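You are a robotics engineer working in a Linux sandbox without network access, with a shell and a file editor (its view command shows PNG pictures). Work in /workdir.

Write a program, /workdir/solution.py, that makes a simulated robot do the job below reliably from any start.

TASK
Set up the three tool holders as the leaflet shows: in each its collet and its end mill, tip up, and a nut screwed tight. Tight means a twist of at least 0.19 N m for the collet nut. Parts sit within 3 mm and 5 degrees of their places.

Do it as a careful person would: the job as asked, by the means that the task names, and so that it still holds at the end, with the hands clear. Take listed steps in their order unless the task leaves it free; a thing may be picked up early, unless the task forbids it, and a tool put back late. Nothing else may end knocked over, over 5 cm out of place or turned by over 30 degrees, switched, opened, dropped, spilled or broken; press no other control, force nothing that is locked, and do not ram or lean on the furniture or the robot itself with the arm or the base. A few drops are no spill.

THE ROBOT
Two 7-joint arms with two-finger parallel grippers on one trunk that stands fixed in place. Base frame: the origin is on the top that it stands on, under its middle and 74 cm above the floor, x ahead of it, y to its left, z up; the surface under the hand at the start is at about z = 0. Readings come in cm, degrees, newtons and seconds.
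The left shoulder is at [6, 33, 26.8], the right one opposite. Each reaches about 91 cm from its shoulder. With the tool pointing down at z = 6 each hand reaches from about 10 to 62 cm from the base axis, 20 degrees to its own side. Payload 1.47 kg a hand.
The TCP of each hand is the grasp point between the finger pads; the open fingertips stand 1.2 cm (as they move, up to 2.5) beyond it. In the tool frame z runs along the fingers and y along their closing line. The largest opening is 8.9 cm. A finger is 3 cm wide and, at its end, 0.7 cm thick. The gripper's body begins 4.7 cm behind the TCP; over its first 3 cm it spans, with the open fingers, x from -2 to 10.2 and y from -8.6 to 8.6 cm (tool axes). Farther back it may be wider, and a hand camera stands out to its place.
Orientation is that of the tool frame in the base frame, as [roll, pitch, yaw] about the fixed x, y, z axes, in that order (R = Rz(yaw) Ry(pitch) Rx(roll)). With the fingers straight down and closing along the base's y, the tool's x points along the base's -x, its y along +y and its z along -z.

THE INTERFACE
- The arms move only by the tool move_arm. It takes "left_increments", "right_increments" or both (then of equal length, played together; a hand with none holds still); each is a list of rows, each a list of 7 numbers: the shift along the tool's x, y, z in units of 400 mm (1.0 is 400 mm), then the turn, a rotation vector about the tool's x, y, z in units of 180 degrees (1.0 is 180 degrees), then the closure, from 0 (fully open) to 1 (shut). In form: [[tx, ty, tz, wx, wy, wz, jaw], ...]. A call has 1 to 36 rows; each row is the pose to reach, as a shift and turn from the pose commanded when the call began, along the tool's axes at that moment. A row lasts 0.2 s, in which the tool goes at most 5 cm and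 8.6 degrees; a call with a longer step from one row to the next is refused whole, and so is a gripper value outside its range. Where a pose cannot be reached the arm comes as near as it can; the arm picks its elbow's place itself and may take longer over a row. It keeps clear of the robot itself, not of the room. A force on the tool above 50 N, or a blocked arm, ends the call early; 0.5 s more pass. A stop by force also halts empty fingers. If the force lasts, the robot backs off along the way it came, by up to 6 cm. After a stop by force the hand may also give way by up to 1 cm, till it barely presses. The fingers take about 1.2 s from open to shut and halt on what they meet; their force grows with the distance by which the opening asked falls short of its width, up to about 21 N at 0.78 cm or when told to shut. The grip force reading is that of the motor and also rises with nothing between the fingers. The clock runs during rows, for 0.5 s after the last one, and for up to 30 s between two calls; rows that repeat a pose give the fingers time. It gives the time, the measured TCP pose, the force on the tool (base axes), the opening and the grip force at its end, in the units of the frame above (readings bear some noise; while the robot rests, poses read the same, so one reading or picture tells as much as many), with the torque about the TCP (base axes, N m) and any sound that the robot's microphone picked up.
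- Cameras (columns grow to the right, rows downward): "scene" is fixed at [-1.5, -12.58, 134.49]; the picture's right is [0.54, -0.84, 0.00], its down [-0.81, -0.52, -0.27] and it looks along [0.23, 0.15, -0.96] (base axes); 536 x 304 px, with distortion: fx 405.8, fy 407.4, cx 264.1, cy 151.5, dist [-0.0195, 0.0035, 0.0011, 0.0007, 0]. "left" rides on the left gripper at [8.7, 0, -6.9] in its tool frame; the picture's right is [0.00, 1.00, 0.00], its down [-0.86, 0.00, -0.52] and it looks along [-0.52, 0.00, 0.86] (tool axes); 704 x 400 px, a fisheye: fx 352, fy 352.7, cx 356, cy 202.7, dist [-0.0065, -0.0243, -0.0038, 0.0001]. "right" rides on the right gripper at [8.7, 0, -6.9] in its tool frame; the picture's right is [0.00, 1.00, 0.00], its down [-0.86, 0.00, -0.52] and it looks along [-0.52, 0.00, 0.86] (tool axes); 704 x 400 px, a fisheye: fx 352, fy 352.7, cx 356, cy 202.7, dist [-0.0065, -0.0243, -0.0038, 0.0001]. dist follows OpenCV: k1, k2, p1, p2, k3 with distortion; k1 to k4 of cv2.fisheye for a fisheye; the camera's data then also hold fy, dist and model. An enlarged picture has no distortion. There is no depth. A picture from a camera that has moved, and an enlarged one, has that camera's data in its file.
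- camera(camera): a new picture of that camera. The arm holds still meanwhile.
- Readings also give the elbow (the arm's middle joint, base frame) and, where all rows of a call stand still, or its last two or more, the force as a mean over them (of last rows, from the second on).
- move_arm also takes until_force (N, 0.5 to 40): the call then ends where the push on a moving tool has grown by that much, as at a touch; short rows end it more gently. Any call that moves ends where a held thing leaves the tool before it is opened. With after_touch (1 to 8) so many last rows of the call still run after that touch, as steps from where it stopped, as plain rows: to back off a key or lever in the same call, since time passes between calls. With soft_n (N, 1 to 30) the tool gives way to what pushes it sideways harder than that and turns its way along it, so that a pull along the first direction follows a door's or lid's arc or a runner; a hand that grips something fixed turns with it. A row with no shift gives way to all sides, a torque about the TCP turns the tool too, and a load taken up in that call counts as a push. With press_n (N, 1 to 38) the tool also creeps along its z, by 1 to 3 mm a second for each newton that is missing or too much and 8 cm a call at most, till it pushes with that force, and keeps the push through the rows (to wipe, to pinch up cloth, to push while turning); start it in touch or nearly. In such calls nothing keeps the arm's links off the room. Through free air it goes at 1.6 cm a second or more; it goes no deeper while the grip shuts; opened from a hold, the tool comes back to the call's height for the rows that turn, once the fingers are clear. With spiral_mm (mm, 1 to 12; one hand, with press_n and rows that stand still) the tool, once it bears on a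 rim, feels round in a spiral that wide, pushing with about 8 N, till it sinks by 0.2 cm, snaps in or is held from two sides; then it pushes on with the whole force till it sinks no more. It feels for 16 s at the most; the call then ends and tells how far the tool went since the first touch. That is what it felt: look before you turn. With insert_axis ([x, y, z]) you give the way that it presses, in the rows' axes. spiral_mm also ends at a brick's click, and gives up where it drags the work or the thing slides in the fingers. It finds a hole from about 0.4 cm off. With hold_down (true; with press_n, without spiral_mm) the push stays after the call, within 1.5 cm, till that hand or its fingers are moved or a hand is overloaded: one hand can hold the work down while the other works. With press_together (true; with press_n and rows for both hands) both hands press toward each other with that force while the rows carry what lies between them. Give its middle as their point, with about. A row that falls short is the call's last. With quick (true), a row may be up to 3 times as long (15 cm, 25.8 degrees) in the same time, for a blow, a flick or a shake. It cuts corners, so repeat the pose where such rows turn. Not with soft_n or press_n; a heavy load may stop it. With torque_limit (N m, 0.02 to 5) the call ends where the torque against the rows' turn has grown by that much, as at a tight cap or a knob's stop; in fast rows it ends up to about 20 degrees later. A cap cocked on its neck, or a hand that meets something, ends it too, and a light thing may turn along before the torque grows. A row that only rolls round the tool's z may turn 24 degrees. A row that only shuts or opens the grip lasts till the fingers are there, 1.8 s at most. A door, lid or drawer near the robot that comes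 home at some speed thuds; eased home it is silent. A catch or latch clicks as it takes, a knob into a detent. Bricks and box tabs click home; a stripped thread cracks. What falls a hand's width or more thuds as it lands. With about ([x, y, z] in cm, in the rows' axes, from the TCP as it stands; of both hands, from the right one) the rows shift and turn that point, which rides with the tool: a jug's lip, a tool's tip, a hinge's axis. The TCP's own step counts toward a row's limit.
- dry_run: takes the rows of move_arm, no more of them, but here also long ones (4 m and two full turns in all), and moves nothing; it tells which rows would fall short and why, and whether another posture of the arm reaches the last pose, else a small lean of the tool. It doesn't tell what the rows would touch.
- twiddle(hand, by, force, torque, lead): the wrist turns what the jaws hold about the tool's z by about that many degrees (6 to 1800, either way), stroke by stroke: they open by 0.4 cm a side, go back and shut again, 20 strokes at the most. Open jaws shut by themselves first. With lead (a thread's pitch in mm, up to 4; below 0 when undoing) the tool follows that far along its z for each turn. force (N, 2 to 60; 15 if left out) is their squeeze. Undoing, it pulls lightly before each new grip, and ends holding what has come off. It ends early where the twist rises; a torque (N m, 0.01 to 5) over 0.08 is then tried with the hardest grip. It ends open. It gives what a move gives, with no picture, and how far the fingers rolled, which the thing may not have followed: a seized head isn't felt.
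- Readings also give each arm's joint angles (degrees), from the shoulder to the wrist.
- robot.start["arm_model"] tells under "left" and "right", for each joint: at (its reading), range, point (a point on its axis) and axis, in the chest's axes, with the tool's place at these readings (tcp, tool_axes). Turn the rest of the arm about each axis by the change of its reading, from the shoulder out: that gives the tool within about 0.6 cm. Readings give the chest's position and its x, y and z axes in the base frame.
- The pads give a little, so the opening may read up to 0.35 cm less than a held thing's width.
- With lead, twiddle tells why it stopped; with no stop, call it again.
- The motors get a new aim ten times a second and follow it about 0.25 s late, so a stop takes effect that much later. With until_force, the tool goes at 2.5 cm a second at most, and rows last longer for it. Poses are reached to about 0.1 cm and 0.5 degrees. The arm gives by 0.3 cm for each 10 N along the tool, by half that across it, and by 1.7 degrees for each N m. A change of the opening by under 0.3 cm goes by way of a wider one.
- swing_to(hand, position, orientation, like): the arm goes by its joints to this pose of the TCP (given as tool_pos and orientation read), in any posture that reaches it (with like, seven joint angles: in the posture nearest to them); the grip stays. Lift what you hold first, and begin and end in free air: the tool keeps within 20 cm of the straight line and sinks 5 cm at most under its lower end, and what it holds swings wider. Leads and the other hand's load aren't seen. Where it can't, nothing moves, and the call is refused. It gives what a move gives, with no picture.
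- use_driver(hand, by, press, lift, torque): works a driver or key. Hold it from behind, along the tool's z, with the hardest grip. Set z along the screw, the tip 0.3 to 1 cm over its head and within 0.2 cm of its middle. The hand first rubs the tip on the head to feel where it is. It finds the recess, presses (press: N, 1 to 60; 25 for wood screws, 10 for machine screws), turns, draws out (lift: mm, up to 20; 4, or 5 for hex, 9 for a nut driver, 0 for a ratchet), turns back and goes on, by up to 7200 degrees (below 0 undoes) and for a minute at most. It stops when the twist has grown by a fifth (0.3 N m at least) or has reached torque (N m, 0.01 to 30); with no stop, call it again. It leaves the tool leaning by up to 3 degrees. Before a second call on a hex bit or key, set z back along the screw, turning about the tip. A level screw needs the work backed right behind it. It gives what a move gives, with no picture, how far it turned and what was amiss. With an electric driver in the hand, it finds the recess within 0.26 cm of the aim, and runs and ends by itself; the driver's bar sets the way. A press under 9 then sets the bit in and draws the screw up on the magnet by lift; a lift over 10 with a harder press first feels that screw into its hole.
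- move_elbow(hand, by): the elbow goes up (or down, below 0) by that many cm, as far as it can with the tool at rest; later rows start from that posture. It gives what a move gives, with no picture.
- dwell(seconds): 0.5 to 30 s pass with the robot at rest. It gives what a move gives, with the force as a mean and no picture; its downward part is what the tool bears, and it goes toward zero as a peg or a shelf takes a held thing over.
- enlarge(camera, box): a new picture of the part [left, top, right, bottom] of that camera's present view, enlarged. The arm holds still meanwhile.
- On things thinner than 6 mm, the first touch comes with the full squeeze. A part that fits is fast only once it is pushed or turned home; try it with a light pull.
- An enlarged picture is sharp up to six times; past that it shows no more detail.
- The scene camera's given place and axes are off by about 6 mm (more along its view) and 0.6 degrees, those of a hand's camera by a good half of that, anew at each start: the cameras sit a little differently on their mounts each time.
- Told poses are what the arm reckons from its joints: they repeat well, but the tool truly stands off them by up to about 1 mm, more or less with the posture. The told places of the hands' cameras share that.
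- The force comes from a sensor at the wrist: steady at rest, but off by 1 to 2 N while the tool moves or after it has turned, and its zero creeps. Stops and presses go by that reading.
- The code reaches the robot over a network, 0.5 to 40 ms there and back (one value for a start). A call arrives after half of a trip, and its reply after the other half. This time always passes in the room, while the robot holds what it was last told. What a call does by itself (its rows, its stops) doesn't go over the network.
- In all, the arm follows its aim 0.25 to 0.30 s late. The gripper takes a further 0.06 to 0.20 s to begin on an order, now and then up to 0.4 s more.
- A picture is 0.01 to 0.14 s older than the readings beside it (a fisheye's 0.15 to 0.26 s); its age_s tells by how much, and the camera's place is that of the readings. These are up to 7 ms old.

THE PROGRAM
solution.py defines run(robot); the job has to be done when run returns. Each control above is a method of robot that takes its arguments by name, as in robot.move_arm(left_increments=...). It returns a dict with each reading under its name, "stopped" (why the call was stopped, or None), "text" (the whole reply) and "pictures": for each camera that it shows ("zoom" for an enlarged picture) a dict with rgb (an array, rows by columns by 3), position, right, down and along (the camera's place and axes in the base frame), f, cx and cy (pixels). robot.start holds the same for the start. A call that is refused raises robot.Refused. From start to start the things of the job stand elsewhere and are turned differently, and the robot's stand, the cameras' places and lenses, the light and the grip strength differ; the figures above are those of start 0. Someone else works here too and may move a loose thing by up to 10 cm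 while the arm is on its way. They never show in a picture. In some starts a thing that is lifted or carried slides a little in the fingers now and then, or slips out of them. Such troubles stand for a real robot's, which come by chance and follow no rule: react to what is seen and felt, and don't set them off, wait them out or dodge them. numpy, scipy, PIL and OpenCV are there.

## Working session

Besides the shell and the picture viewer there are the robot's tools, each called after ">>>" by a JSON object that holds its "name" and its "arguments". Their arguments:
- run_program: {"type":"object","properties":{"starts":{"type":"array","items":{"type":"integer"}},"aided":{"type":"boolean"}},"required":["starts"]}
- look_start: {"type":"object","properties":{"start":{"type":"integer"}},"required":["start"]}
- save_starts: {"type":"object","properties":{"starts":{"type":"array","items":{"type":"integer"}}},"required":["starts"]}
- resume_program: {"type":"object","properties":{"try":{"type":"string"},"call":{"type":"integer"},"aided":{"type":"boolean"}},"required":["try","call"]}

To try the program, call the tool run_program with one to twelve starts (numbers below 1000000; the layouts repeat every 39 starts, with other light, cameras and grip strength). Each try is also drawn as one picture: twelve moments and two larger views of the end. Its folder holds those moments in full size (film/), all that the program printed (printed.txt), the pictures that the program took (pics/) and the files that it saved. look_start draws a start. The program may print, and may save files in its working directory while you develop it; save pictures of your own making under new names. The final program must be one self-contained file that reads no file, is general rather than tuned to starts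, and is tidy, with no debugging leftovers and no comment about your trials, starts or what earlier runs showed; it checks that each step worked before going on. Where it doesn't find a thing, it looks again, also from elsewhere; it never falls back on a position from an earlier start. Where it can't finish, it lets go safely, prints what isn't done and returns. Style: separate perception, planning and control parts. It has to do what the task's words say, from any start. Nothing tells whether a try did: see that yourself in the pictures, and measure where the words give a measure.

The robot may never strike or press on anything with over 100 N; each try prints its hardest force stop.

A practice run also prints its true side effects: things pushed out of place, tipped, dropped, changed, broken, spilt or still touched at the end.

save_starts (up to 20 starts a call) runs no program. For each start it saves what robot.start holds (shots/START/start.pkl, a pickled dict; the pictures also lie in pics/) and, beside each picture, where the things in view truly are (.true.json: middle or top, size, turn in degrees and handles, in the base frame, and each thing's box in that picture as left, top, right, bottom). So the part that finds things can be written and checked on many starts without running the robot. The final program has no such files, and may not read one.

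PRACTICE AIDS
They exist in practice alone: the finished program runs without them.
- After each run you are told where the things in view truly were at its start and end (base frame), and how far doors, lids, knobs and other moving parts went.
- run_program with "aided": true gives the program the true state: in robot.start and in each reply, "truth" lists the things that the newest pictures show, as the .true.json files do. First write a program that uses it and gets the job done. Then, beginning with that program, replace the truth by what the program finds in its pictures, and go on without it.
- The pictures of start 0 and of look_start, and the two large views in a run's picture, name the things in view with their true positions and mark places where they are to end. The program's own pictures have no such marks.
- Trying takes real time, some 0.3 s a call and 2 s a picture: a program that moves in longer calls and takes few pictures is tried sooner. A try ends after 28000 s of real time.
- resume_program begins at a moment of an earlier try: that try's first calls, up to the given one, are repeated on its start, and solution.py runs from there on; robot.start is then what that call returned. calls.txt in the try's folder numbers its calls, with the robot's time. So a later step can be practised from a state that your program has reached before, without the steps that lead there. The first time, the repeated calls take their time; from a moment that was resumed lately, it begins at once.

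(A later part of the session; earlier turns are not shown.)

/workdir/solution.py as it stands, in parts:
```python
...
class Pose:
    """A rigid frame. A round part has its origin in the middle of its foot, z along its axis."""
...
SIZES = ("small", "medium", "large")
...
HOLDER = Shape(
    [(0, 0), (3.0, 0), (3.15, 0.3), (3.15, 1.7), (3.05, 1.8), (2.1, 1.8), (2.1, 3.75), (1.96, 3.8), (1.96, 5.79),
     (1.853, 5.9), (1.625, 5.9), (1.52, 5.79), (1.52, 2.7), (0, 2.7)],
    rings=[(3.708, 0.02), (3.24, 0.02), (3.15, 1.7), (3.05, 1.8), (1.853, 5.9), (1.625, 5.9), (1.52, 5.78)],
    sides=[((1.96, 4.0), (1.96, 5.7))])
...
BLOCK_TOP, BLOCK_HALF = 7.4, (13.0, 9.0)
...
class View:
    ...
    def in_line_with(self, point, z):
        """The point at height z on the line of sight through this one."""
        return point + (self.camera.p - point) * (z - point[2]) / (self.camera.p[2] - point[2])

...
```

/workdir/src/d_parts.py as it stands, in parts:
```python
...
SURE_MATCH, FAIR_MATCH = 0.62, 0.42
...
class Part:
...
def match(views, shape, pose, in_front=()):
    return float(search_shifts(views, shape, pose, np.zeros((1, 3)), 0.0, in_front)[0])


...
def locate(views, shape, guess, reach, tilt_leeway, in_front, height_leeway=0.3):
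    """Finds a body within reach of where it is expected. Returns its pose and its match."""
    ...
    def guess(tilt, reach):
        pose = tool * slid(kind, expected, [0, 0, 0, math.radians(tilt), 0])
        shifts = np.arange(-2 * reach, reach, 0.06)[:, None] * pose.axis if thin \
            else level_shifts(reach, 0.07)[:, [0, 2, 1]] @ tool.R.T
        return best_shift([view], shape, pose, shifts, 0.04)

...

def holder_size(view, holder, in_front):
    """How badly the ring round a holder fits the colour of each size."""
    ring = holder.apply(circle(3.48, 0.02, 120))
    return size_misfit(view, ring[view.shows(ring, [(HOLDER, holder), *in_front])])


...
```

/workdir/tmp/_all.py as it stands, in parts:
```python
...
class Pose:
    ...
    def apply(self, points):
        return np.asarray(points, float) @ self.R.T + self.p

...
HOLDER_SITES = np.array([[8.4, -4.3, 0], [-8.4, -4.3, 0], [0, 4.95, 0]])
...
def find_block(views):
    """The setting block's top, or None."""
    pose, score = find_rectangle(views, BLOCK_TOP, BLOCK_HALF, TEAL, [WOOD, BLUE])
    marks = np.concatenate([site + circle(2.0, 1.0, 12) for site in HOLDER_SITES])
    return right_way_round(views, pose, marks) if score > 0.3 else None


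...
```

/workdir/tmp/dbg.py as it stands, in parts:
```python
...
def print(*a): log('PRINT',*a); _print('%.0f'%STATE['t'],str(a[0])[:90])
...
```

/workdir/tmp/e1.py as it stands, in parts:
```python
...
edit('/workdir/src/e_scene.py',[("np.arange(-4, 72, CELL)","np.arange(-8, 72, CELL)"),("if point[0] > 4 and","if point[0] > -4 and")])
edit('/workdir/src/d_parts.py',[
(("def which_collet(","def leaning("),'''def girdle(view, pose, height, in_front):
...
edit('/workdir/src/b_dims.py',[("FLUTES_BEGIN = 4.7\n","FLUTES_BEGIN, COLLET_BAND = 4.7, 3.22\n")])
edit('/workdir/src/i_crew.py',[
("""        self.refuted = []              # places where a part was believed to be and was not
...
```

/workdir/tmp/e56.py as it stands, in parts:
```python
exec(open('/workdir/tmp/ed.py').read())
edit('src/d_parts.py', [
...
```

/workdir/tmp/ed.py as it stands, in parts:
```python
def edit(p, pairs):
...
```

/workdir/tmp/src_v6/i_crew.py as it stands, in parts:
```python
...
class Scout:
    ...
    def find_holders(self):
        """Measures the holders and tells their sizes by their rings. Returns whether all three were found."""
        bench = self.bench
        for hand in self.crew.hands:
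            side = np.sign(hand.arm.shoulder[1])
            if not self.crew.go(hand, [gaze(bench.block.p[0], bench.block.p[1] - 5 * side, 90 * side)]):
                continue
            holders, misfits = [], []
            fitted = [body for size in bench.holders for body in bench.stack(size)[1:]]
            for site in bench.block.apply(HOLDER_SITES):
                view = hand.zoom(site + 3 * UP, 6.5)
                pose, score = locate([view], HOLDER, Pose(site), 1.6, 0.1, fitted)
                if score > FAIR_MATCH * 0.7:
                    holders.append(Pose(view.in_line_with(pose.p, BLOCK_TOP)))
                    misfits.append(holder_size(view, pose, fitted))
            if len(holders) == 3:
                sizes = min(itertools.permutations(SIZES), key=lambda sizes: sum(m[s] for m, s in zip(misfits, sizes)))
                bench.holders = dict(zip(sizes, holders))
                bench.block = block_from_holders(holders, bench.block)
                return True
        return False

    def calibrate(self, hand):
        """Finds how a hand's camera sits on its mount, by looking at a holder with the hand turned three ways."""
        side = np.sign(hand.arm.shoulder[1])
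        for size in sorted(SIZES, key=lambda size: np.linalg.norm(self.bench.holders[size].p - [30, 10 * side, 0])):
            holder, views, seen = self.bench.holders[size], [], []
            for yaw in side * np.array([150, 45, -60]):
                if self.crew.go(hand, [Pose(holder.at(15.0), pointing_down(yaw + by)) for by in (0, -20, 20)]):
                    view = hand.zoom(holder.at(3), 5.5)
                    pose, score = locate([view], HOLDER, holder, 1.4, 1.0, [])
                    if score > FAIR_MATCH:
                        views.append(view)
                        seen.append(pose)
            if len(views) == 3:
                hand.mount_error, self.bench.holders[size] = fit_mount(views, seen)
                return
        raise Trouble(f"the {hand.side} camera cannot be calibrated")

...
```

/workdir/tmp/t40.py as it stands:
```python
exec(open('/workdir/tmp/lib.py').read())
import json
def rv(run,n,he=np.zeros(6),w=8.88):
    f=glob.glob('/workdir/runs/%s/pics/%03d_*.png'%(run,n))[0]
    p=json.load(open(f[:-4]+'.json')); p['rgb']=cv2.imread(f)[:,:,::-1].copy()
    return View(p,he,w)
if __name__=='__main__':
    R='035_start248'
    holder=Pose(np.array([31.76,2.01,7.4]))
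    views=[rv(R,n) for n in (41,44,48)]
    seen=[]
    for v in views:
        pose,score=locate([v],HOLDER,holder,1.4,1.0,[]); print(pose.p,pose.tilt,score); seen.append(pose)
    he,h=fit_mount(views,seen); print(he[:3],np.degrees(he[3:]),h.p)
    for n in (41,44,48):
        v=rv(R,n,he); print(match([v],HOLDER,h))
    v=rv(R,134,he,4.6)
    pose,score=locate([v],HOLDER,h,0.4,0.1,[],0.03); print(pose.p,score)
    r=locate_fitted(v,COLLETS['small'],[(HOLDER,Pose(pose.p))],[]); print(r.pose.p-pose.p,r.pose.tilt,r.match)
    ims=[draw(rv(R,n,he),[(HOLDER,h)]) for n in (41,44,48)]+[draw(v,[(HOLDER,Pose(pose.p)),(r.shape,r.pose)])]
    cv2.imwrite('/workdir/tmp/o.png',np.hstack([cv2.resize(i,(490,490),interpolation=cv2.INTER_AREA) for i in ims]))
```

```bash
cd /workdir; cp -r src tmp/src_v7; python - <<'EOF'
exec(open('/workdir/tmp/ed.py').read())
edit('/workdir/src/d_parts.py',[('''def holder_size(view''','''def spot_holder(view, guess, in_front):
    """Finds a holder and its match. To a camera that is not yet calibrated it may seem higher or lower than it is."""
    guesses = [Pose(view.in_line_with(guess.p, BLOCK_TOP + by)) for by in (0, -0.7, 0.7, -1.4, 1.4)]
    return max((locate([view], HOLDER, pose, 1.6, 1.0, in_front) for pose in guesses), key=lambda entry: entry[1])


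def holder_size(view''')])
edit('/workdir/src/i_crew.py',[('''locate([view], HOLDER, Pose(site), 1.6, 0.1, fitted)''','''spot_holder(view, Pose(site), fitted)'''),
('''                    pose, score = locate([view], HOLDER, holder, 1.4, 1.0, [])
                    if score > FAIR_MATCH:''','''                    pose, score = spot_holder(view, holder, [])
                    if score > SURE_MATCH:''')])
EOF
cat src/*.py > solution.py; awk 'length>120' solution.py; python -c "import solution"; python tmp/ends.py 035; cat src/e_scene.py
```

```text
# ======================================================================================
# Perception: the bench as a whole
# ======================================================================================

CELL = 0.25
PLAN = np.stack(np.meshgrid(np.arange(-8, 72, CELL), np.arange(-62, 62, CELL), [0.0]), -1)[:, :, 0]
UNSURVEYED = Solid(np.array([35.0, 0, 0]), 20.0, (20.0, 60.0))


def disc(diameter):
    return cv2.getStructuringElement(cv2.MORPH_ELLIPSE, (int(diameter / CELL) | 1,) * 2)


def find_rectangle(views, z, half, surface, against, taken=None):
    """The level rectangle of this size that shows the surface, as a pose, and its score (1 at the best).

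    What lies far out, where cloths and the leaflet are kept, counts for less.
    """
    labels = np.array([view.surfaces_at(PLAN + z * UP) for view in views])
    pro, contra = (labels == surface).sum(0), np.isin(labels, against).sum(0)
    shown = (pro / np.maximum(pro + contra, 1)).astype(np.float32)
    if taken is not None:
        shown[taken.outside(PLAN) < 0.5] = 0
    evidence = np.dstack([shown - (contra / np.maximum(pro + contra, 1)).astype(np.float32), shown])
    evidence[..., 0] *= np.interp(PLAN[..., 0], [48, 70], [1.0, 0.5])
    side, middle = int(math.hypot(*PLAN.shape[:2])), np.array(PLAN.shape[1::-1]) / 2
    size = tuple(int(2 * h / CELL) | 1 for h in half)

    def best_at(yaw):
        warp = cv2.getRotationMatrix2D(tuple(middle), yaw, 1.0)
        warp[:, 2] += side / 2 - middle
        turned = cv2.warpAffine(evidence, warp, (side, side))
        inside = cv2.boxFilter(turned, -1, size, normalize=False)
        around = cv2.boxFilter(turned[..., 1], -1, (size[0] + 12, size[1] + 12), normalize=False) - inside[..., 1]
        _, score, _, at = cv2.minMaxLoc(cv2.GaussianBlur(inside[..., 0] - around, (0, 0), 2))
        place = PLAN[0, 0, :2] + CELL * (cv2.invertAffineTransform(warp) @ [*at, 1])
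        return score / (size[0] * size[1]), yaw, Pose.level([*place, z], yaw)

    _, rough, _ = max((best_at(yaw) for yaw in range(0, 180, 6)), key=lambda found: found[0])
    score, _, pose = max((best_at(rough + by) for by in np.arange(-4, 4.1, 1)), key=lambda found: found[0])
    return pose, score


def right_way_round(views, pose, marks):
    """The pose or its half turn: the one that has more white at the marks."""
    def whiteness(points):
        return np.mean([0.0] + [value for view in views
                                for value in view.colours(view.project(points)).min(1)[view.shows(points)]])
    return max((pose, Pose.level(pose.p, pose.yaw + 180)), key=lambda way: whiteness(way.apply(marks)))


def find_block(views):
    """The setting block's top, or None."""
    pose, score = find_rectangle(views, BLOCK_TOP, BLOCK_HALF, TEAL, [WOOD, BLUE])
    marks = np.concatenate([site + circle(2.0, 1.0, 12) for site in HOLDER_SITES])
    return right_way_round(views, pose, marks) if score > 0.3 else None


def block_from_holders(holders, rough):
    """The block's pose that puts its sites on the holders."""
    places = np.array([holder.p for holder in holders])
    sites = HOLDER_SITES[[np.linalg.norm(rough.apply(HOLDER_SITES) - place, axis=1).argmin() for place in places]]
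    a, b = (np.dot(points - points.mean(0), [1, 1j, 0]) for points in (sites, places))
    turned = Pose.level(np.zeros(3), math.degrees(np.angle(np.vdot(a, b))))
    return turned.shifted(np.r_[(places.mean(0) - turned.apply(sites.mean(0)))[:2], BLOCK_TOP])


def find_boards(views):
    """The collet board and the end mill board, which is the one with sockets; None for one that is not seen."""
    def sockets_on(board):
        view = min(views, key=lambda view: np.linalg.norm(view.camera.p - board.p))
        return np.mean([best_shift([view], SOCKETS[size], Pose(board.apply(site)), level_shifts(1.2, 0.15), 0.1)[1]
                        for size, site in SOCKET_SITES.items()])

    boards, taken = [], None
    for _ in range(2):
        pose, score = find_rectangle(views, BOARD_TOP, BOARD_HALF, BLUE, [WOOD], taken)
        if score > 0.45:
            boards.append(right_way_round(views, pose, BOARD_LABEL.mean(0) + level_shifts(4, 0.4) * [0.15, 1, 0]))
            taken = Solid(pose.p, BOARD_TOP, BOARD_HALF, yaw=pose.yaw)
    boards.sort(key=sockets_on)
    return ([None] * (len(boards) == 1 and sockets_on(boards[0]) > 0.28) + boards + [None, None])[:2]


@dataclass(frozen=True)
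class Spot:
    """A place where something strange shows: how surely so, and how far from the backdrop and the robot."""
    point: np.ndarray
    sure: float
    margin: float


class Bench:
    """What is known of the things on the bench, and of what is in each holder."""

    def __init__(self, bases):
        self.bases = bases
        self.block = self.collet_board = self.mill_board = None
        self.holders, self.sockets, self.fitted = {}, {}, {size: [] for size in SIZES}
        self.parts, self.out_of_socket, self.backdrop = [], set(), Backdrop()
        self.bare = np.zeros(PLAN.shape[:2], bool)

    def loose(self, kind):
        return [part for part in self.parts if part.kind is kind]

    def note(self, part):
        """Adds a part, in place of whatever was believed to be there, or to be this part."""
        self.parts = [old for old in self.parts if np.linalg.norm(old.middle - part.middle) > 1.8
                      and (old.kind is not part.kind or old.kind is NUT)] + [part]
        if part.in_socket:
            self.sockets[part.kind.size] = part.pose.p

    def place_sockets(self):
        """Puts the sockets at their sites on the board, except those that were measured near there."""
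        for size, site in SOCKET_SITES.items() if self.mill_board else ():
            if not is_among(self.mill_board.apply(site), self.sockets.values()):
                self.sockets[size] = self.mill_board.apply(site)

    def forget(self, part):
        self.parts = [old for old in self.parts if old is not part]

    def footprints(self):
        """The block and the boards."""
        things = (self.block, BLOCK_HALF), (self.collet_board, BOARD_HALF), (self.mill_board, BOARD_HALF)
        return [Solid(pose.p, pose.p[2], half, yaw=pose.yaw) for pose, half in things if pose]

    def floor(self, point):
        return max([0.0] + [solid.top for solid in self.footprints() if solid.outside(point) < 0])

    def stack(self, size):
        """A holder and what it holds, as (shape, pose)."""
        holder = self.holders[size]
        return [(HOLDER, holder)] + [(kind.shape, holder.shifted(kind.seat * UP)) for kind in self.fitted[size]]

    def in_front(self, *but):
        """What may hide something else, as (body, pose); except the parts and holders (by size) that are named."""
        bodies = [(BLOCK, self.block), *MAST_FOOT] + [(part.shape, part.pose) for part in self.parts if part not in but]
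        return bodies + [body for size in self.holders if size not in but for body in self.stack(size)]

    def stack_top(self, size):
        return max(pose.p[2] + shape.height for shape, pose in self.stack(size))

    def solids(self, *but):
        """Everything on the bench, except the parts and the tops of the holders (by size) that are named."""
        if not self.holders:
            return [UNSURVEYED]
        solids = [replace(solid, top=solid.top - 0.22) for solid in self.footprints()]   # fingers may graze these tops
        solids += [Solid(base, 1.4, radius=6.4) for base in self.bases]
        if self.block:
            screws = self.block.apply([0, -BLOCK_HALF[1], 0])
            solids.append(Solid(screws, BLOCK_TOP - 1.5, (10.5, CLAMP_SCREWS_OUT), yaw=self.block.yaw))
        if self.collet_board:
            solids += [Solid(self.collet_board.apply(at), top, radius=radius) for at, radius, top in PEGS]
        solids += [Solid(at, 3.45, radius=SOCKETS[size].radius) for size, at in self.sockets.items()]
        for size, holder in self.holders.items():
            solids.append(Solid(holder.p, BLOCK_TOP + 1.8, radius=HOLDER.radius))
            if size not in but:
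                solids.append(Solid(holder.p, BLOCK_TOP + HOLDER.height, radius=2.1))
                solids += [Solid(holder.p, pose.p[2] + shape.height, radius=max(shape.radius, 0.7))
                           for shape, pose in self.stack(size)[1:]]
        for part in self.parts:
            if part not in but:
                shape, axis = part.kind.shape, part.pose.axis
                top, half = part.pose.p[2] + shape.span(axis)[1], math.hypot(axis[0], axis[1]) * shape.height * 0.35
                solids.append(Solid(part.middle, top, (half, 0.0), shape.radius, bearing(axis)))
        return solids

    def note_bare(self, view):
        wood = (view.surfaces_at(PLAN) == WOOD).astype(np.uint8)
        self.bare |= cv2.morphologyEx(wood, cv2.MORPH_OPEN, disc(1.3)) > 0

    def find_backdrop(self):
        """Takes whatever is large, far out and not bare bench for the backdrop."""
        taken = ~self.bare & (PLAN[..., 0] > 30)
        for solid in self.footprints():
            taken &= solid.outside(PLAN) > 1.5
        taken = cv2.morphologyEx(taken.astype(np.uint8), cv2.MORPH_OPEN, disc(7)) > 0
        taken[:, -1] = True
        front, y = PLAN[0, taken.argmax(1), 0], PLAN[:, 0, 1]
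        front = (front + 2.5 * np.maximum(np.abs(y[:, None] - y) - 2.0, 0)).min(1)
        self.backdrop = Backdrop(y, front)

    def strange(self, wide):
        """The pixels (1 or 0) that show neither a plain surface nor anything known."""
        bodies = [(part.shape, part.pose) for part in self.parts] + MAST_FOOT
        bodies += [body for size in self.holders for body in self.stack(size)]
        bodies += [(SOCKETS[size], Pose(at)) for size, at in self.sockets.items()]
        corners = [holder.apply(circle(3.8, 0, 24)) for holder in self.holders.values()]
        corners += [board.apply(BOARD_LABEL) for board in (self.collet_board, self.mill_board) if board]
        hulls = [outline(wide, shape, pose) for shape, pose in bodies]
        hulls += [cv2.convexHull(wide.project(points).astype(np.float32))[:, 0] for points in corners]
        known = np.zeros(wide.rgb.shape[:2], np.uint8)
        rim = self.block.apply(np.array([[1, 1, 0], [-1, 1, 0], [-1, -1, 0], [1, -1, 0]]) * [*BLOCK_HALF, 0])
        for a, b in zip(rim, np.roll(rim, -1, 0)):
            if np.cross(b - a, UP) @ (wide.camera.p - a) > 0:
                edge = np.linspace(a, b, 8)
                cv2.fillPoly(known, [np.round(wide.project(np.r_[edge, edge[::-1] * [1, 1, 0]])).astype(np.int32)], 1)
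        for hull in hulls:
            cv2.fillConvexPoly(known, np.round(hull).astype(np.int32), 1)
        return ((wide.surfaces == OTHER) & (cv2.dilate(known, np.ones((7, 7), np.uint8)) == 0)).astype(np.float32)

    def spots(self, wide, strange):
        """The places where something small and strange lies, the surest first."""
        level = PLAN + 2 * UP
        unseen, strange = wide.surfaces_at(level) == UNSEEN, wide.colours(wide.project(level), strange) > 0.5
        large = cv2.morphologyEx((unseen | strange).astype(np.uint8), cv2.MORPH_OPEN, disc(7.5))
        strange &= ~unseen & (cv2.dilate(large, disc(0.6)) == 0)
        strange = cv2.morphologyEx(strange.astype(np.uint8), cv2.MORPH_OPEN, disc(0.6))
        sure = cv2.GaussianBlur(strange.astype(np.float32), (0, 0), 1.1 / CELL)
        spots, feet = [], np.r_[[np.zeros(3)], self.bases, self.bases + CABLE_PLUG]
        for row, column in np.argwhere((sure > 0.15) & (sure == cv2.dilate(sure, disc(4.5)))):
            point = level[row, column]
            raised = wide.in_line_with(point, BLOCK_TOP + 1)
            point = raised if self.floor(raised) == BLOCK_TOP else point
            margin, from_feet = float(self.backdrop.distance(point)), np.linalg.norm(point - feet, axis=1).min()
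            if point[0] > -4 and from_feet > 5:
                spots.append(Spot(point, float(sure[row, column]), margin if from_feet > 8 else 0.0))
        return sorted(spots, key=lambda spot: -spot.sure)
```

View /workdir/tmp/o.png

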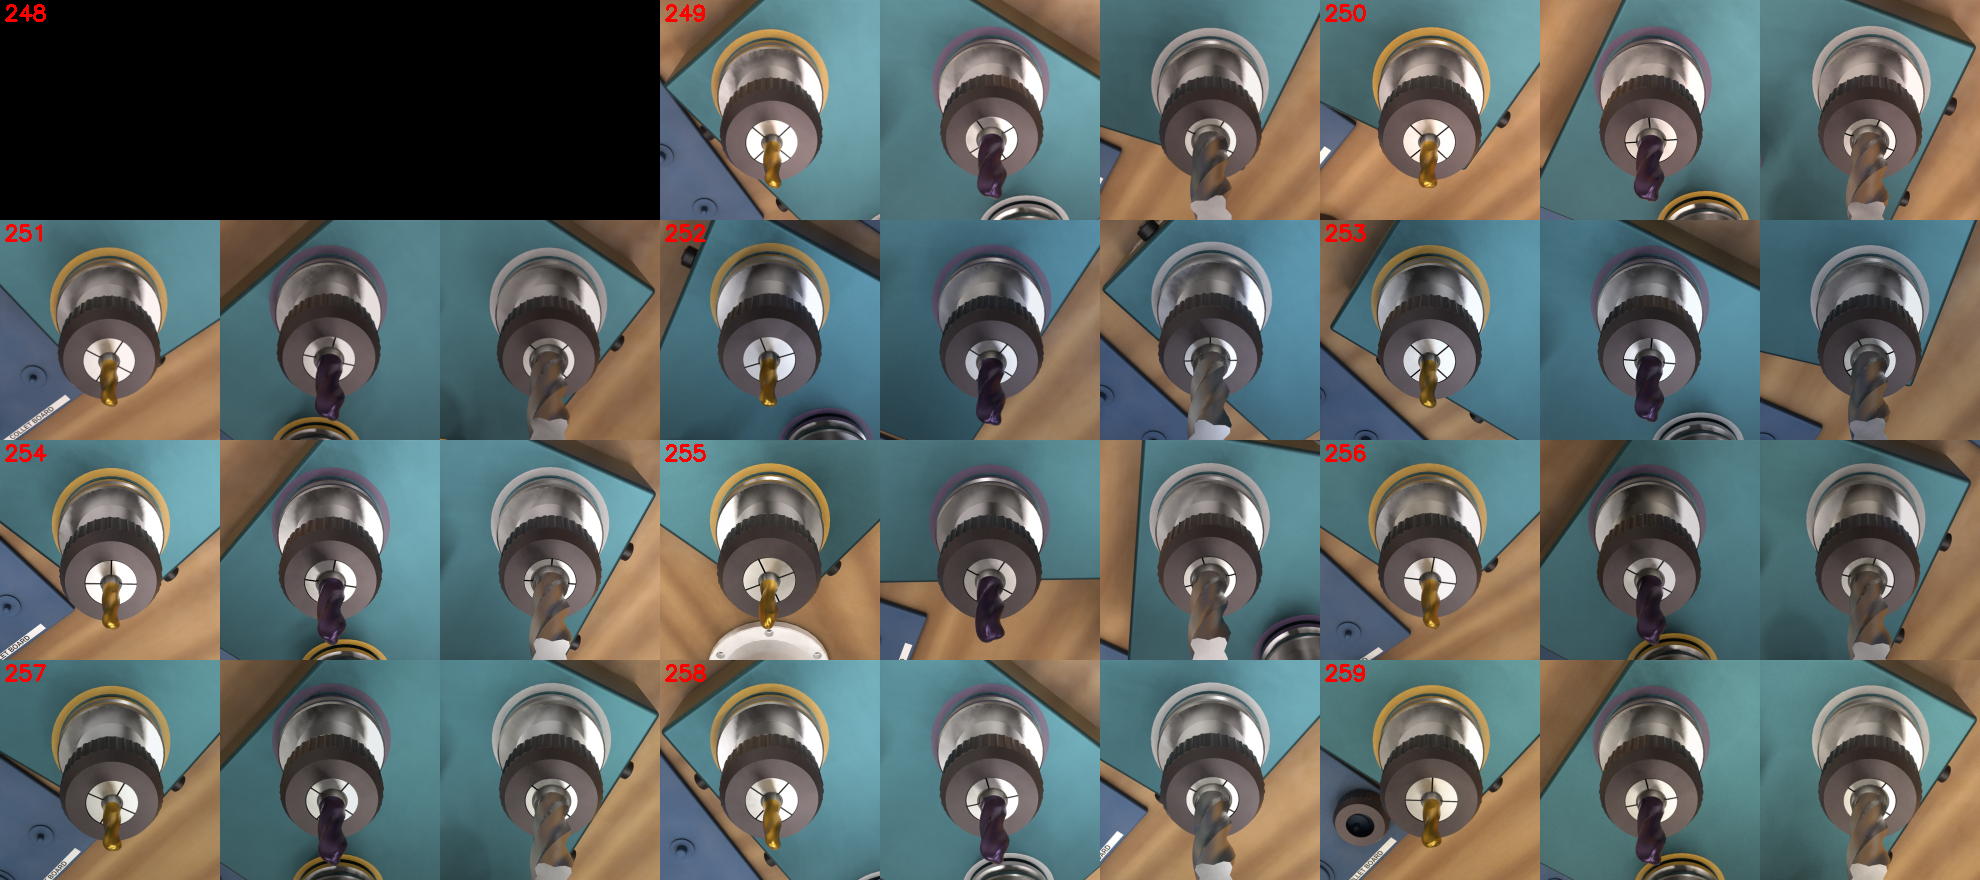

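```bash
cd /workdir; cat > tmp/t42.py <<'EOF'
exec(open('/workdir/tmp/t40.py').read().split("if __name__")[0])
from multiprocessing import Pool
def aim(v):
    c=(v.lens.size/2-v.lens.centre)/v.lens.f; d=v.told.R@np.r_[c,1.0]
    p=v.told.p+d*(10.4-v.told.p[2])/d[2]; return Pose(np.r_[p[:2],7.4])
def one(R):
    ns=[int(os.path.basename(f)[:3]) for f in sorted(glob.glob('/workdir/runs/%s/pics/*_zoom.png'%R))][:3]
    views=[rv(R,n) for n in ns]; s=R; res=[]
    for f in (lambda v:locate([v],HOLDER,aim(v),1.6,0.1,[]),lambda v:spot_holder(v,aim(v),[])):
        r=[f(v) for v in views]; mis=[holder_size(v,p,[]) for v,(p,_) in zip(views,r)]
        c=sorted((sum(m[s] for m,s in zip(mis,z)),''.join(x[0] for x in z)) for z in itertools.permutations(SIZES))
        res.append((c[0][1],c[1][0]-c[0][0],min(b for _,b in r),np.array([v.in_line_with(p.p,7.4) for v,(p,_) in zip(views,r)])))
    d=np.abs(res[0][3]-res[1][3]).max()
    if d>0.03 or res[0][0]!=res[1][0] or res[1][2]<0.75 or res[1][1]<0.3: return s+str([r[:3] for r in res])+' d%.2f'%d
Rs=[os.path.basename(d) for b in ('030','031','035') for d in sorted(glob.glob('/workdir/runs/%s_*'%b))]
with Pool(2) as P:
    for r in P.imap(one,Rs):
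        if r: print(r)
EOF
OMP_NUM_THREADS=1 python tmp/t42.py; cp solution.py tmp/solution_037.py
```

```text
030_start224[('lsm', 0.14537199545747015, 0.08649744758586848), ('lsm', 0.1447422121583284, 0.1067536126969395)] d3.05
030_start227[('lsm', 0.41153953513334995, 0.34373374120117145), ('lsm', 0.38890397328179, 0.4264402572815461)] d0.21
030_start228[('lsm', 0.27227051121532464, 0.09027302999155509), ('lsm', 0.2703678050675544, 0.10240390040090161)] d0.19
030_start230[('lsm', 0.23019651467547186, 0.08973980279233718), ('lsm', 0.2301131058426379, 0.09445638264895775)] d0.34
030_start231[('lsm', 0.281430939469391, 0.14692998665487306), ('lsm', 0.28205416526635885, 0.15995713702272252)] d0.08
030_start233[('lsm', 0.30705711118292545, 0.09854345196380612), ('lsm', 0.3075582031390024, 0.09352268908121404)] d0.10
030_start235[('lsm', 0.42639140198607167, 0.3610362965482643), ('lsm', 0.4296811465292503, 0.5146632631896381)] d0.17
031_start236[('lsm', 0.13562784330264543, 0.08752343828504704), ('lsm', 0.1353103050613509, 0.09806412320126151)] d0.02
031_start239[('lsm', 0.12428348775712328, 0.03274723074646488), ('lsm', 0.12499927734287475, 0.06553873471040249)] d0.64
031_start241[('lsm', 0.27707132355871883, 0.1802450275187731), ('lsm', 0.25675953614243474, 0.19185214715995413)] d0.04
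031_start242[('lsm', 0.23128798102463088, 0.10212874001818724), ('lsm', 0.2289483121388558, 0.10451658359704201)] d0.08
031_start243[('lsm', 0.02159523956432463, 0.09442370405261968), ('slm', 0.005088598667622124, 0.11940741757013505)] d0.20
031_start245[('lsm', 0.2416046909155537, 0.09338580252109316), ('lsm', 0.2598301038663612, 0.10747923582035923)] d3.17
031_start247[('lsm', 0.2900671565411739, 0.08618946568338173), ('lsm', 0.3970144988057278, 0.11361496043315894)] d3.30
035_start248[('lsm', 0.33377927669908586, 0.8071451385009627), ('lsm', 0.3365177779713874, 0.8781409301689315)] d0.03
035_start250[('lsm', 0.32265112525982464, 0.042967613364888434), ('lsm', 0.3221670292094799, 0.0757505316999509)] d0.37
035_start251[('lsm', 0.32271107657442144, 0.0853687649528397), ('lsm', 0.3229929434253914, 0.10006584300536008)] d0.25
035_start252[('lsm', 0.12961004854352876, 0.1514397618145693), ('lsm', 0.1283914063508116, 0.16508800641636784)] d0.32
035_start254[('lsm', 0.34937630058548086, 0.09094727528312266), ('lsm', 0.34933764744502405, 0.10377976378182295)] d0.14
035_start256[('lsm', 0.3146646406951864, 0.0883170239851144), ('lsm', 0.313082021517043, 0.09483062633901322)] d0.04
035_start257[('lsm', 0.29453263156416476, 0.09649969718881149), ('lsm', 0.2949934114132847, 0.10584145344103896)] d0.02
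035_start259[('lsm', 0.24496254052762834, 0.09887525054464247), ('lsm', 0.24723800021157505, 0.1044953629340813)] d0.23
```

```bash
cd /workdir; cat > tmp/t42.py <<'EOF'
exec(open('/workdir/tmp/t40.py').read().split("if __name__")[0])
from multiprocessing import Pool
def one(R):
    fs=sorted(glob.glob('/workdir/runs/%s/pics/*.png'%R))[3:]
    k=next(i for i,f in enumerate(fs) if 'zoom' in f); N=lambda f:int(os.path.basename(f)[:3])
    block=find_block([rv(R,N(f)) for f in fs[:k]]); sites=block.apply(HOLDER_SITES)
    views=[rv(R,N(f)) for f in fs[k:k+3]]; s=R; res=[]
    for f in (lambda v,g:locate([v],HOLDER,g,1.6,0.1,[]),lambda v,g:spot_holder(v,g,[])):
        r=[f(v,Pose(g)) for v,g in zip(views,sites)]; mis=[holder_size(v,p,[]) for v,(p,_) in zip(views,r)]
        c=sorted((sum(m[s] for m,s in zip(mis,z)),''.join(x[0] for x in z)) for z in itertools.permutations(SIZES))
        res.append((c[0][1],round(c[1][0]-c[0][0],2),round(min(b for _,b in r),2),np.array([v.in_line_with(p.p,7.4) for v,(p,_) in zip(views,r)])))
    d=np.abs(res[0][3]-res[1][3]).max()
    return s+str([r[:3] for r in res])+' d%.2f off%.2f'%(d,np.linalg.norm(res[1][3]-sites,axis=1).max())
Rs=[os.path.basename(d) for b in ('030','031','035') for d in sorted(glob.glob('/workdir/runs/%s_*'%b))]
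with Pool(2) as P:
    for r in P.imap(one,Rs):
        if r: print(r)
EOF
OMP_NUM_THREADS=1 python tmp/t42.py
```

```text
030_start224[('lsm', 0.36, 0.85), ('lsm', 0.36, 0.85)] d0.00 off0.36
030_start225[('lsm', 0.36, 0.85), ('lsm', 0.36, 0.88)] d0.02 off0.28
030_start226[('lsm', 0.36, 0.87), ('lsm', 0.36, 0.87)] d0.00 off0.44
030_start227[('lsm', 0.39, 0.85), ('lsm', 0.39, 0.85)] d0.01 off0.72
030_start228[('lsm', 0.38, 0.86), ('lsm', 0.38, 0.87)] d0.01 off0.64
030_start229[('lsm', 0.34, 0.86), ('lsm', 0.34, 0.87)] d0.01 off0.41
030_start230[('lsm', 0.3, 0.86), ('lsm', 0.3, 0.86)] d0.01 off0.39
030_start231[('lsm', 0.4, 0.86), ('lsm', 0.4, 0.86)] d0.01 off0.47
030_start232[('lsm', 0.33, 0.89), ('lsm', 0.33, 0.89)] d0.01 off0.40
030_start233[('lsm', 0.4, 0.87), ('lsm', 0.4, 0.87)] d0.01 off0.47
030_start234[('lsm', 0.4, 0.85), ('lsm', 0.4, 0.85)] d0.00 off0.47
030_start235[('lsm', 0.43, 0.85), ('lsm', 0.43, 0.85)] d0.00 off0.40
031_start236[('lsm', 0.35, 0.87), ('lsm', 0.35, 0.87)] d0.01 off0.32
031_start237[('lsm', 0.37, 0.88), ('lsm', 0.37, 0.89)] d0.01 off0.59
031_start238[('lsm', 0.43, 0.83), ('lsm', 0.42, 0.85)] d0.03 off0.42
031_start239[('lsm', 0.39, 0.85), ('lsm', 0.39, 0.86)] d0.02 off0.54
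031_start240[('lsm', 0.39, 0.85), ('lsm', 0.39, 0.85)] d0.01 off0.53
031_start241[('lsm', 0.37, 0.86), ('lsm', 0.37, 0.87)] d0.01 off1.01
031_start242[('lsm', 0.37, 0.86), ('lsm', 0.37, 0.87)] d0.01 off0.52
031_start243[('lsm', 0.3, 0.84), ('lsm', 0.29, 0.86)] d0.02 off0.92
031_start244[('lsm', 0.39, 0.86), ('lsm', 0.39, 0.86)] d0.01 off0.44
031_start245[('lsm', 0.31, 0.86), ('lsm', 0.31, 0.86)] d0.01 off0.48
031_start246[('lsm', 0.41, 0.86), ('lsm', 0.41, 0.86)] d0.01 off0.45
031_start247[('lsm', 0.37, 0.85), ('lsm', 0.37, 0.85)] d0.01 off0.51
035_start248[('lsm', 0.33, 0.85), ('lsm', 0.34, 0.88)] d0.02 off0.70
035_start249[('lsm', 0.36, 0.88), ('lsm', 0.36, 0.88)] d0.01 off0.49
035_start250[('lsm', 0.37, 0.87), ('lsm', 0.37, 0.87)] d0.01 off0.36
035_start251[('lsm', 0.41, 0.85), ('lsm', 0.41, 0.86)] d0.02 off0.42
035_start252[('lsm', 0.37, 0.85), ('lsm', 0.37, 0.86)] d0.01 off0.23
035_start253[('lsm', 0.32, 0.84), ('lsm', 0.32, 0.88)] d0.03 off1.05
035_start254[('lsm', 0.45, 0.87), ('lsm', 0.45, 0.87)] d0.01 off0.38
035_start255[('lsm', 0.46, 0.85), ('lsm', 0.46, 0.86)] d0.02 off0.45
035_start256[('lsm', 0.42, 0.83), ('lsm', 0.42, 0.83)] d0.01 off0.41
035_start257[('lsm', 0.42, 0.85), ('lsm', 0.42, 0.85)] d0.00 off0.52
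035_start258[('lsm', 0.36, 0.87), ('lsm', 0.36, 0.87)] d0.01 off0.45
035_start259[('lsm', 0.34, 0.85), ('lsm', 0.34, 0.85)] d0.00 off0.73
```

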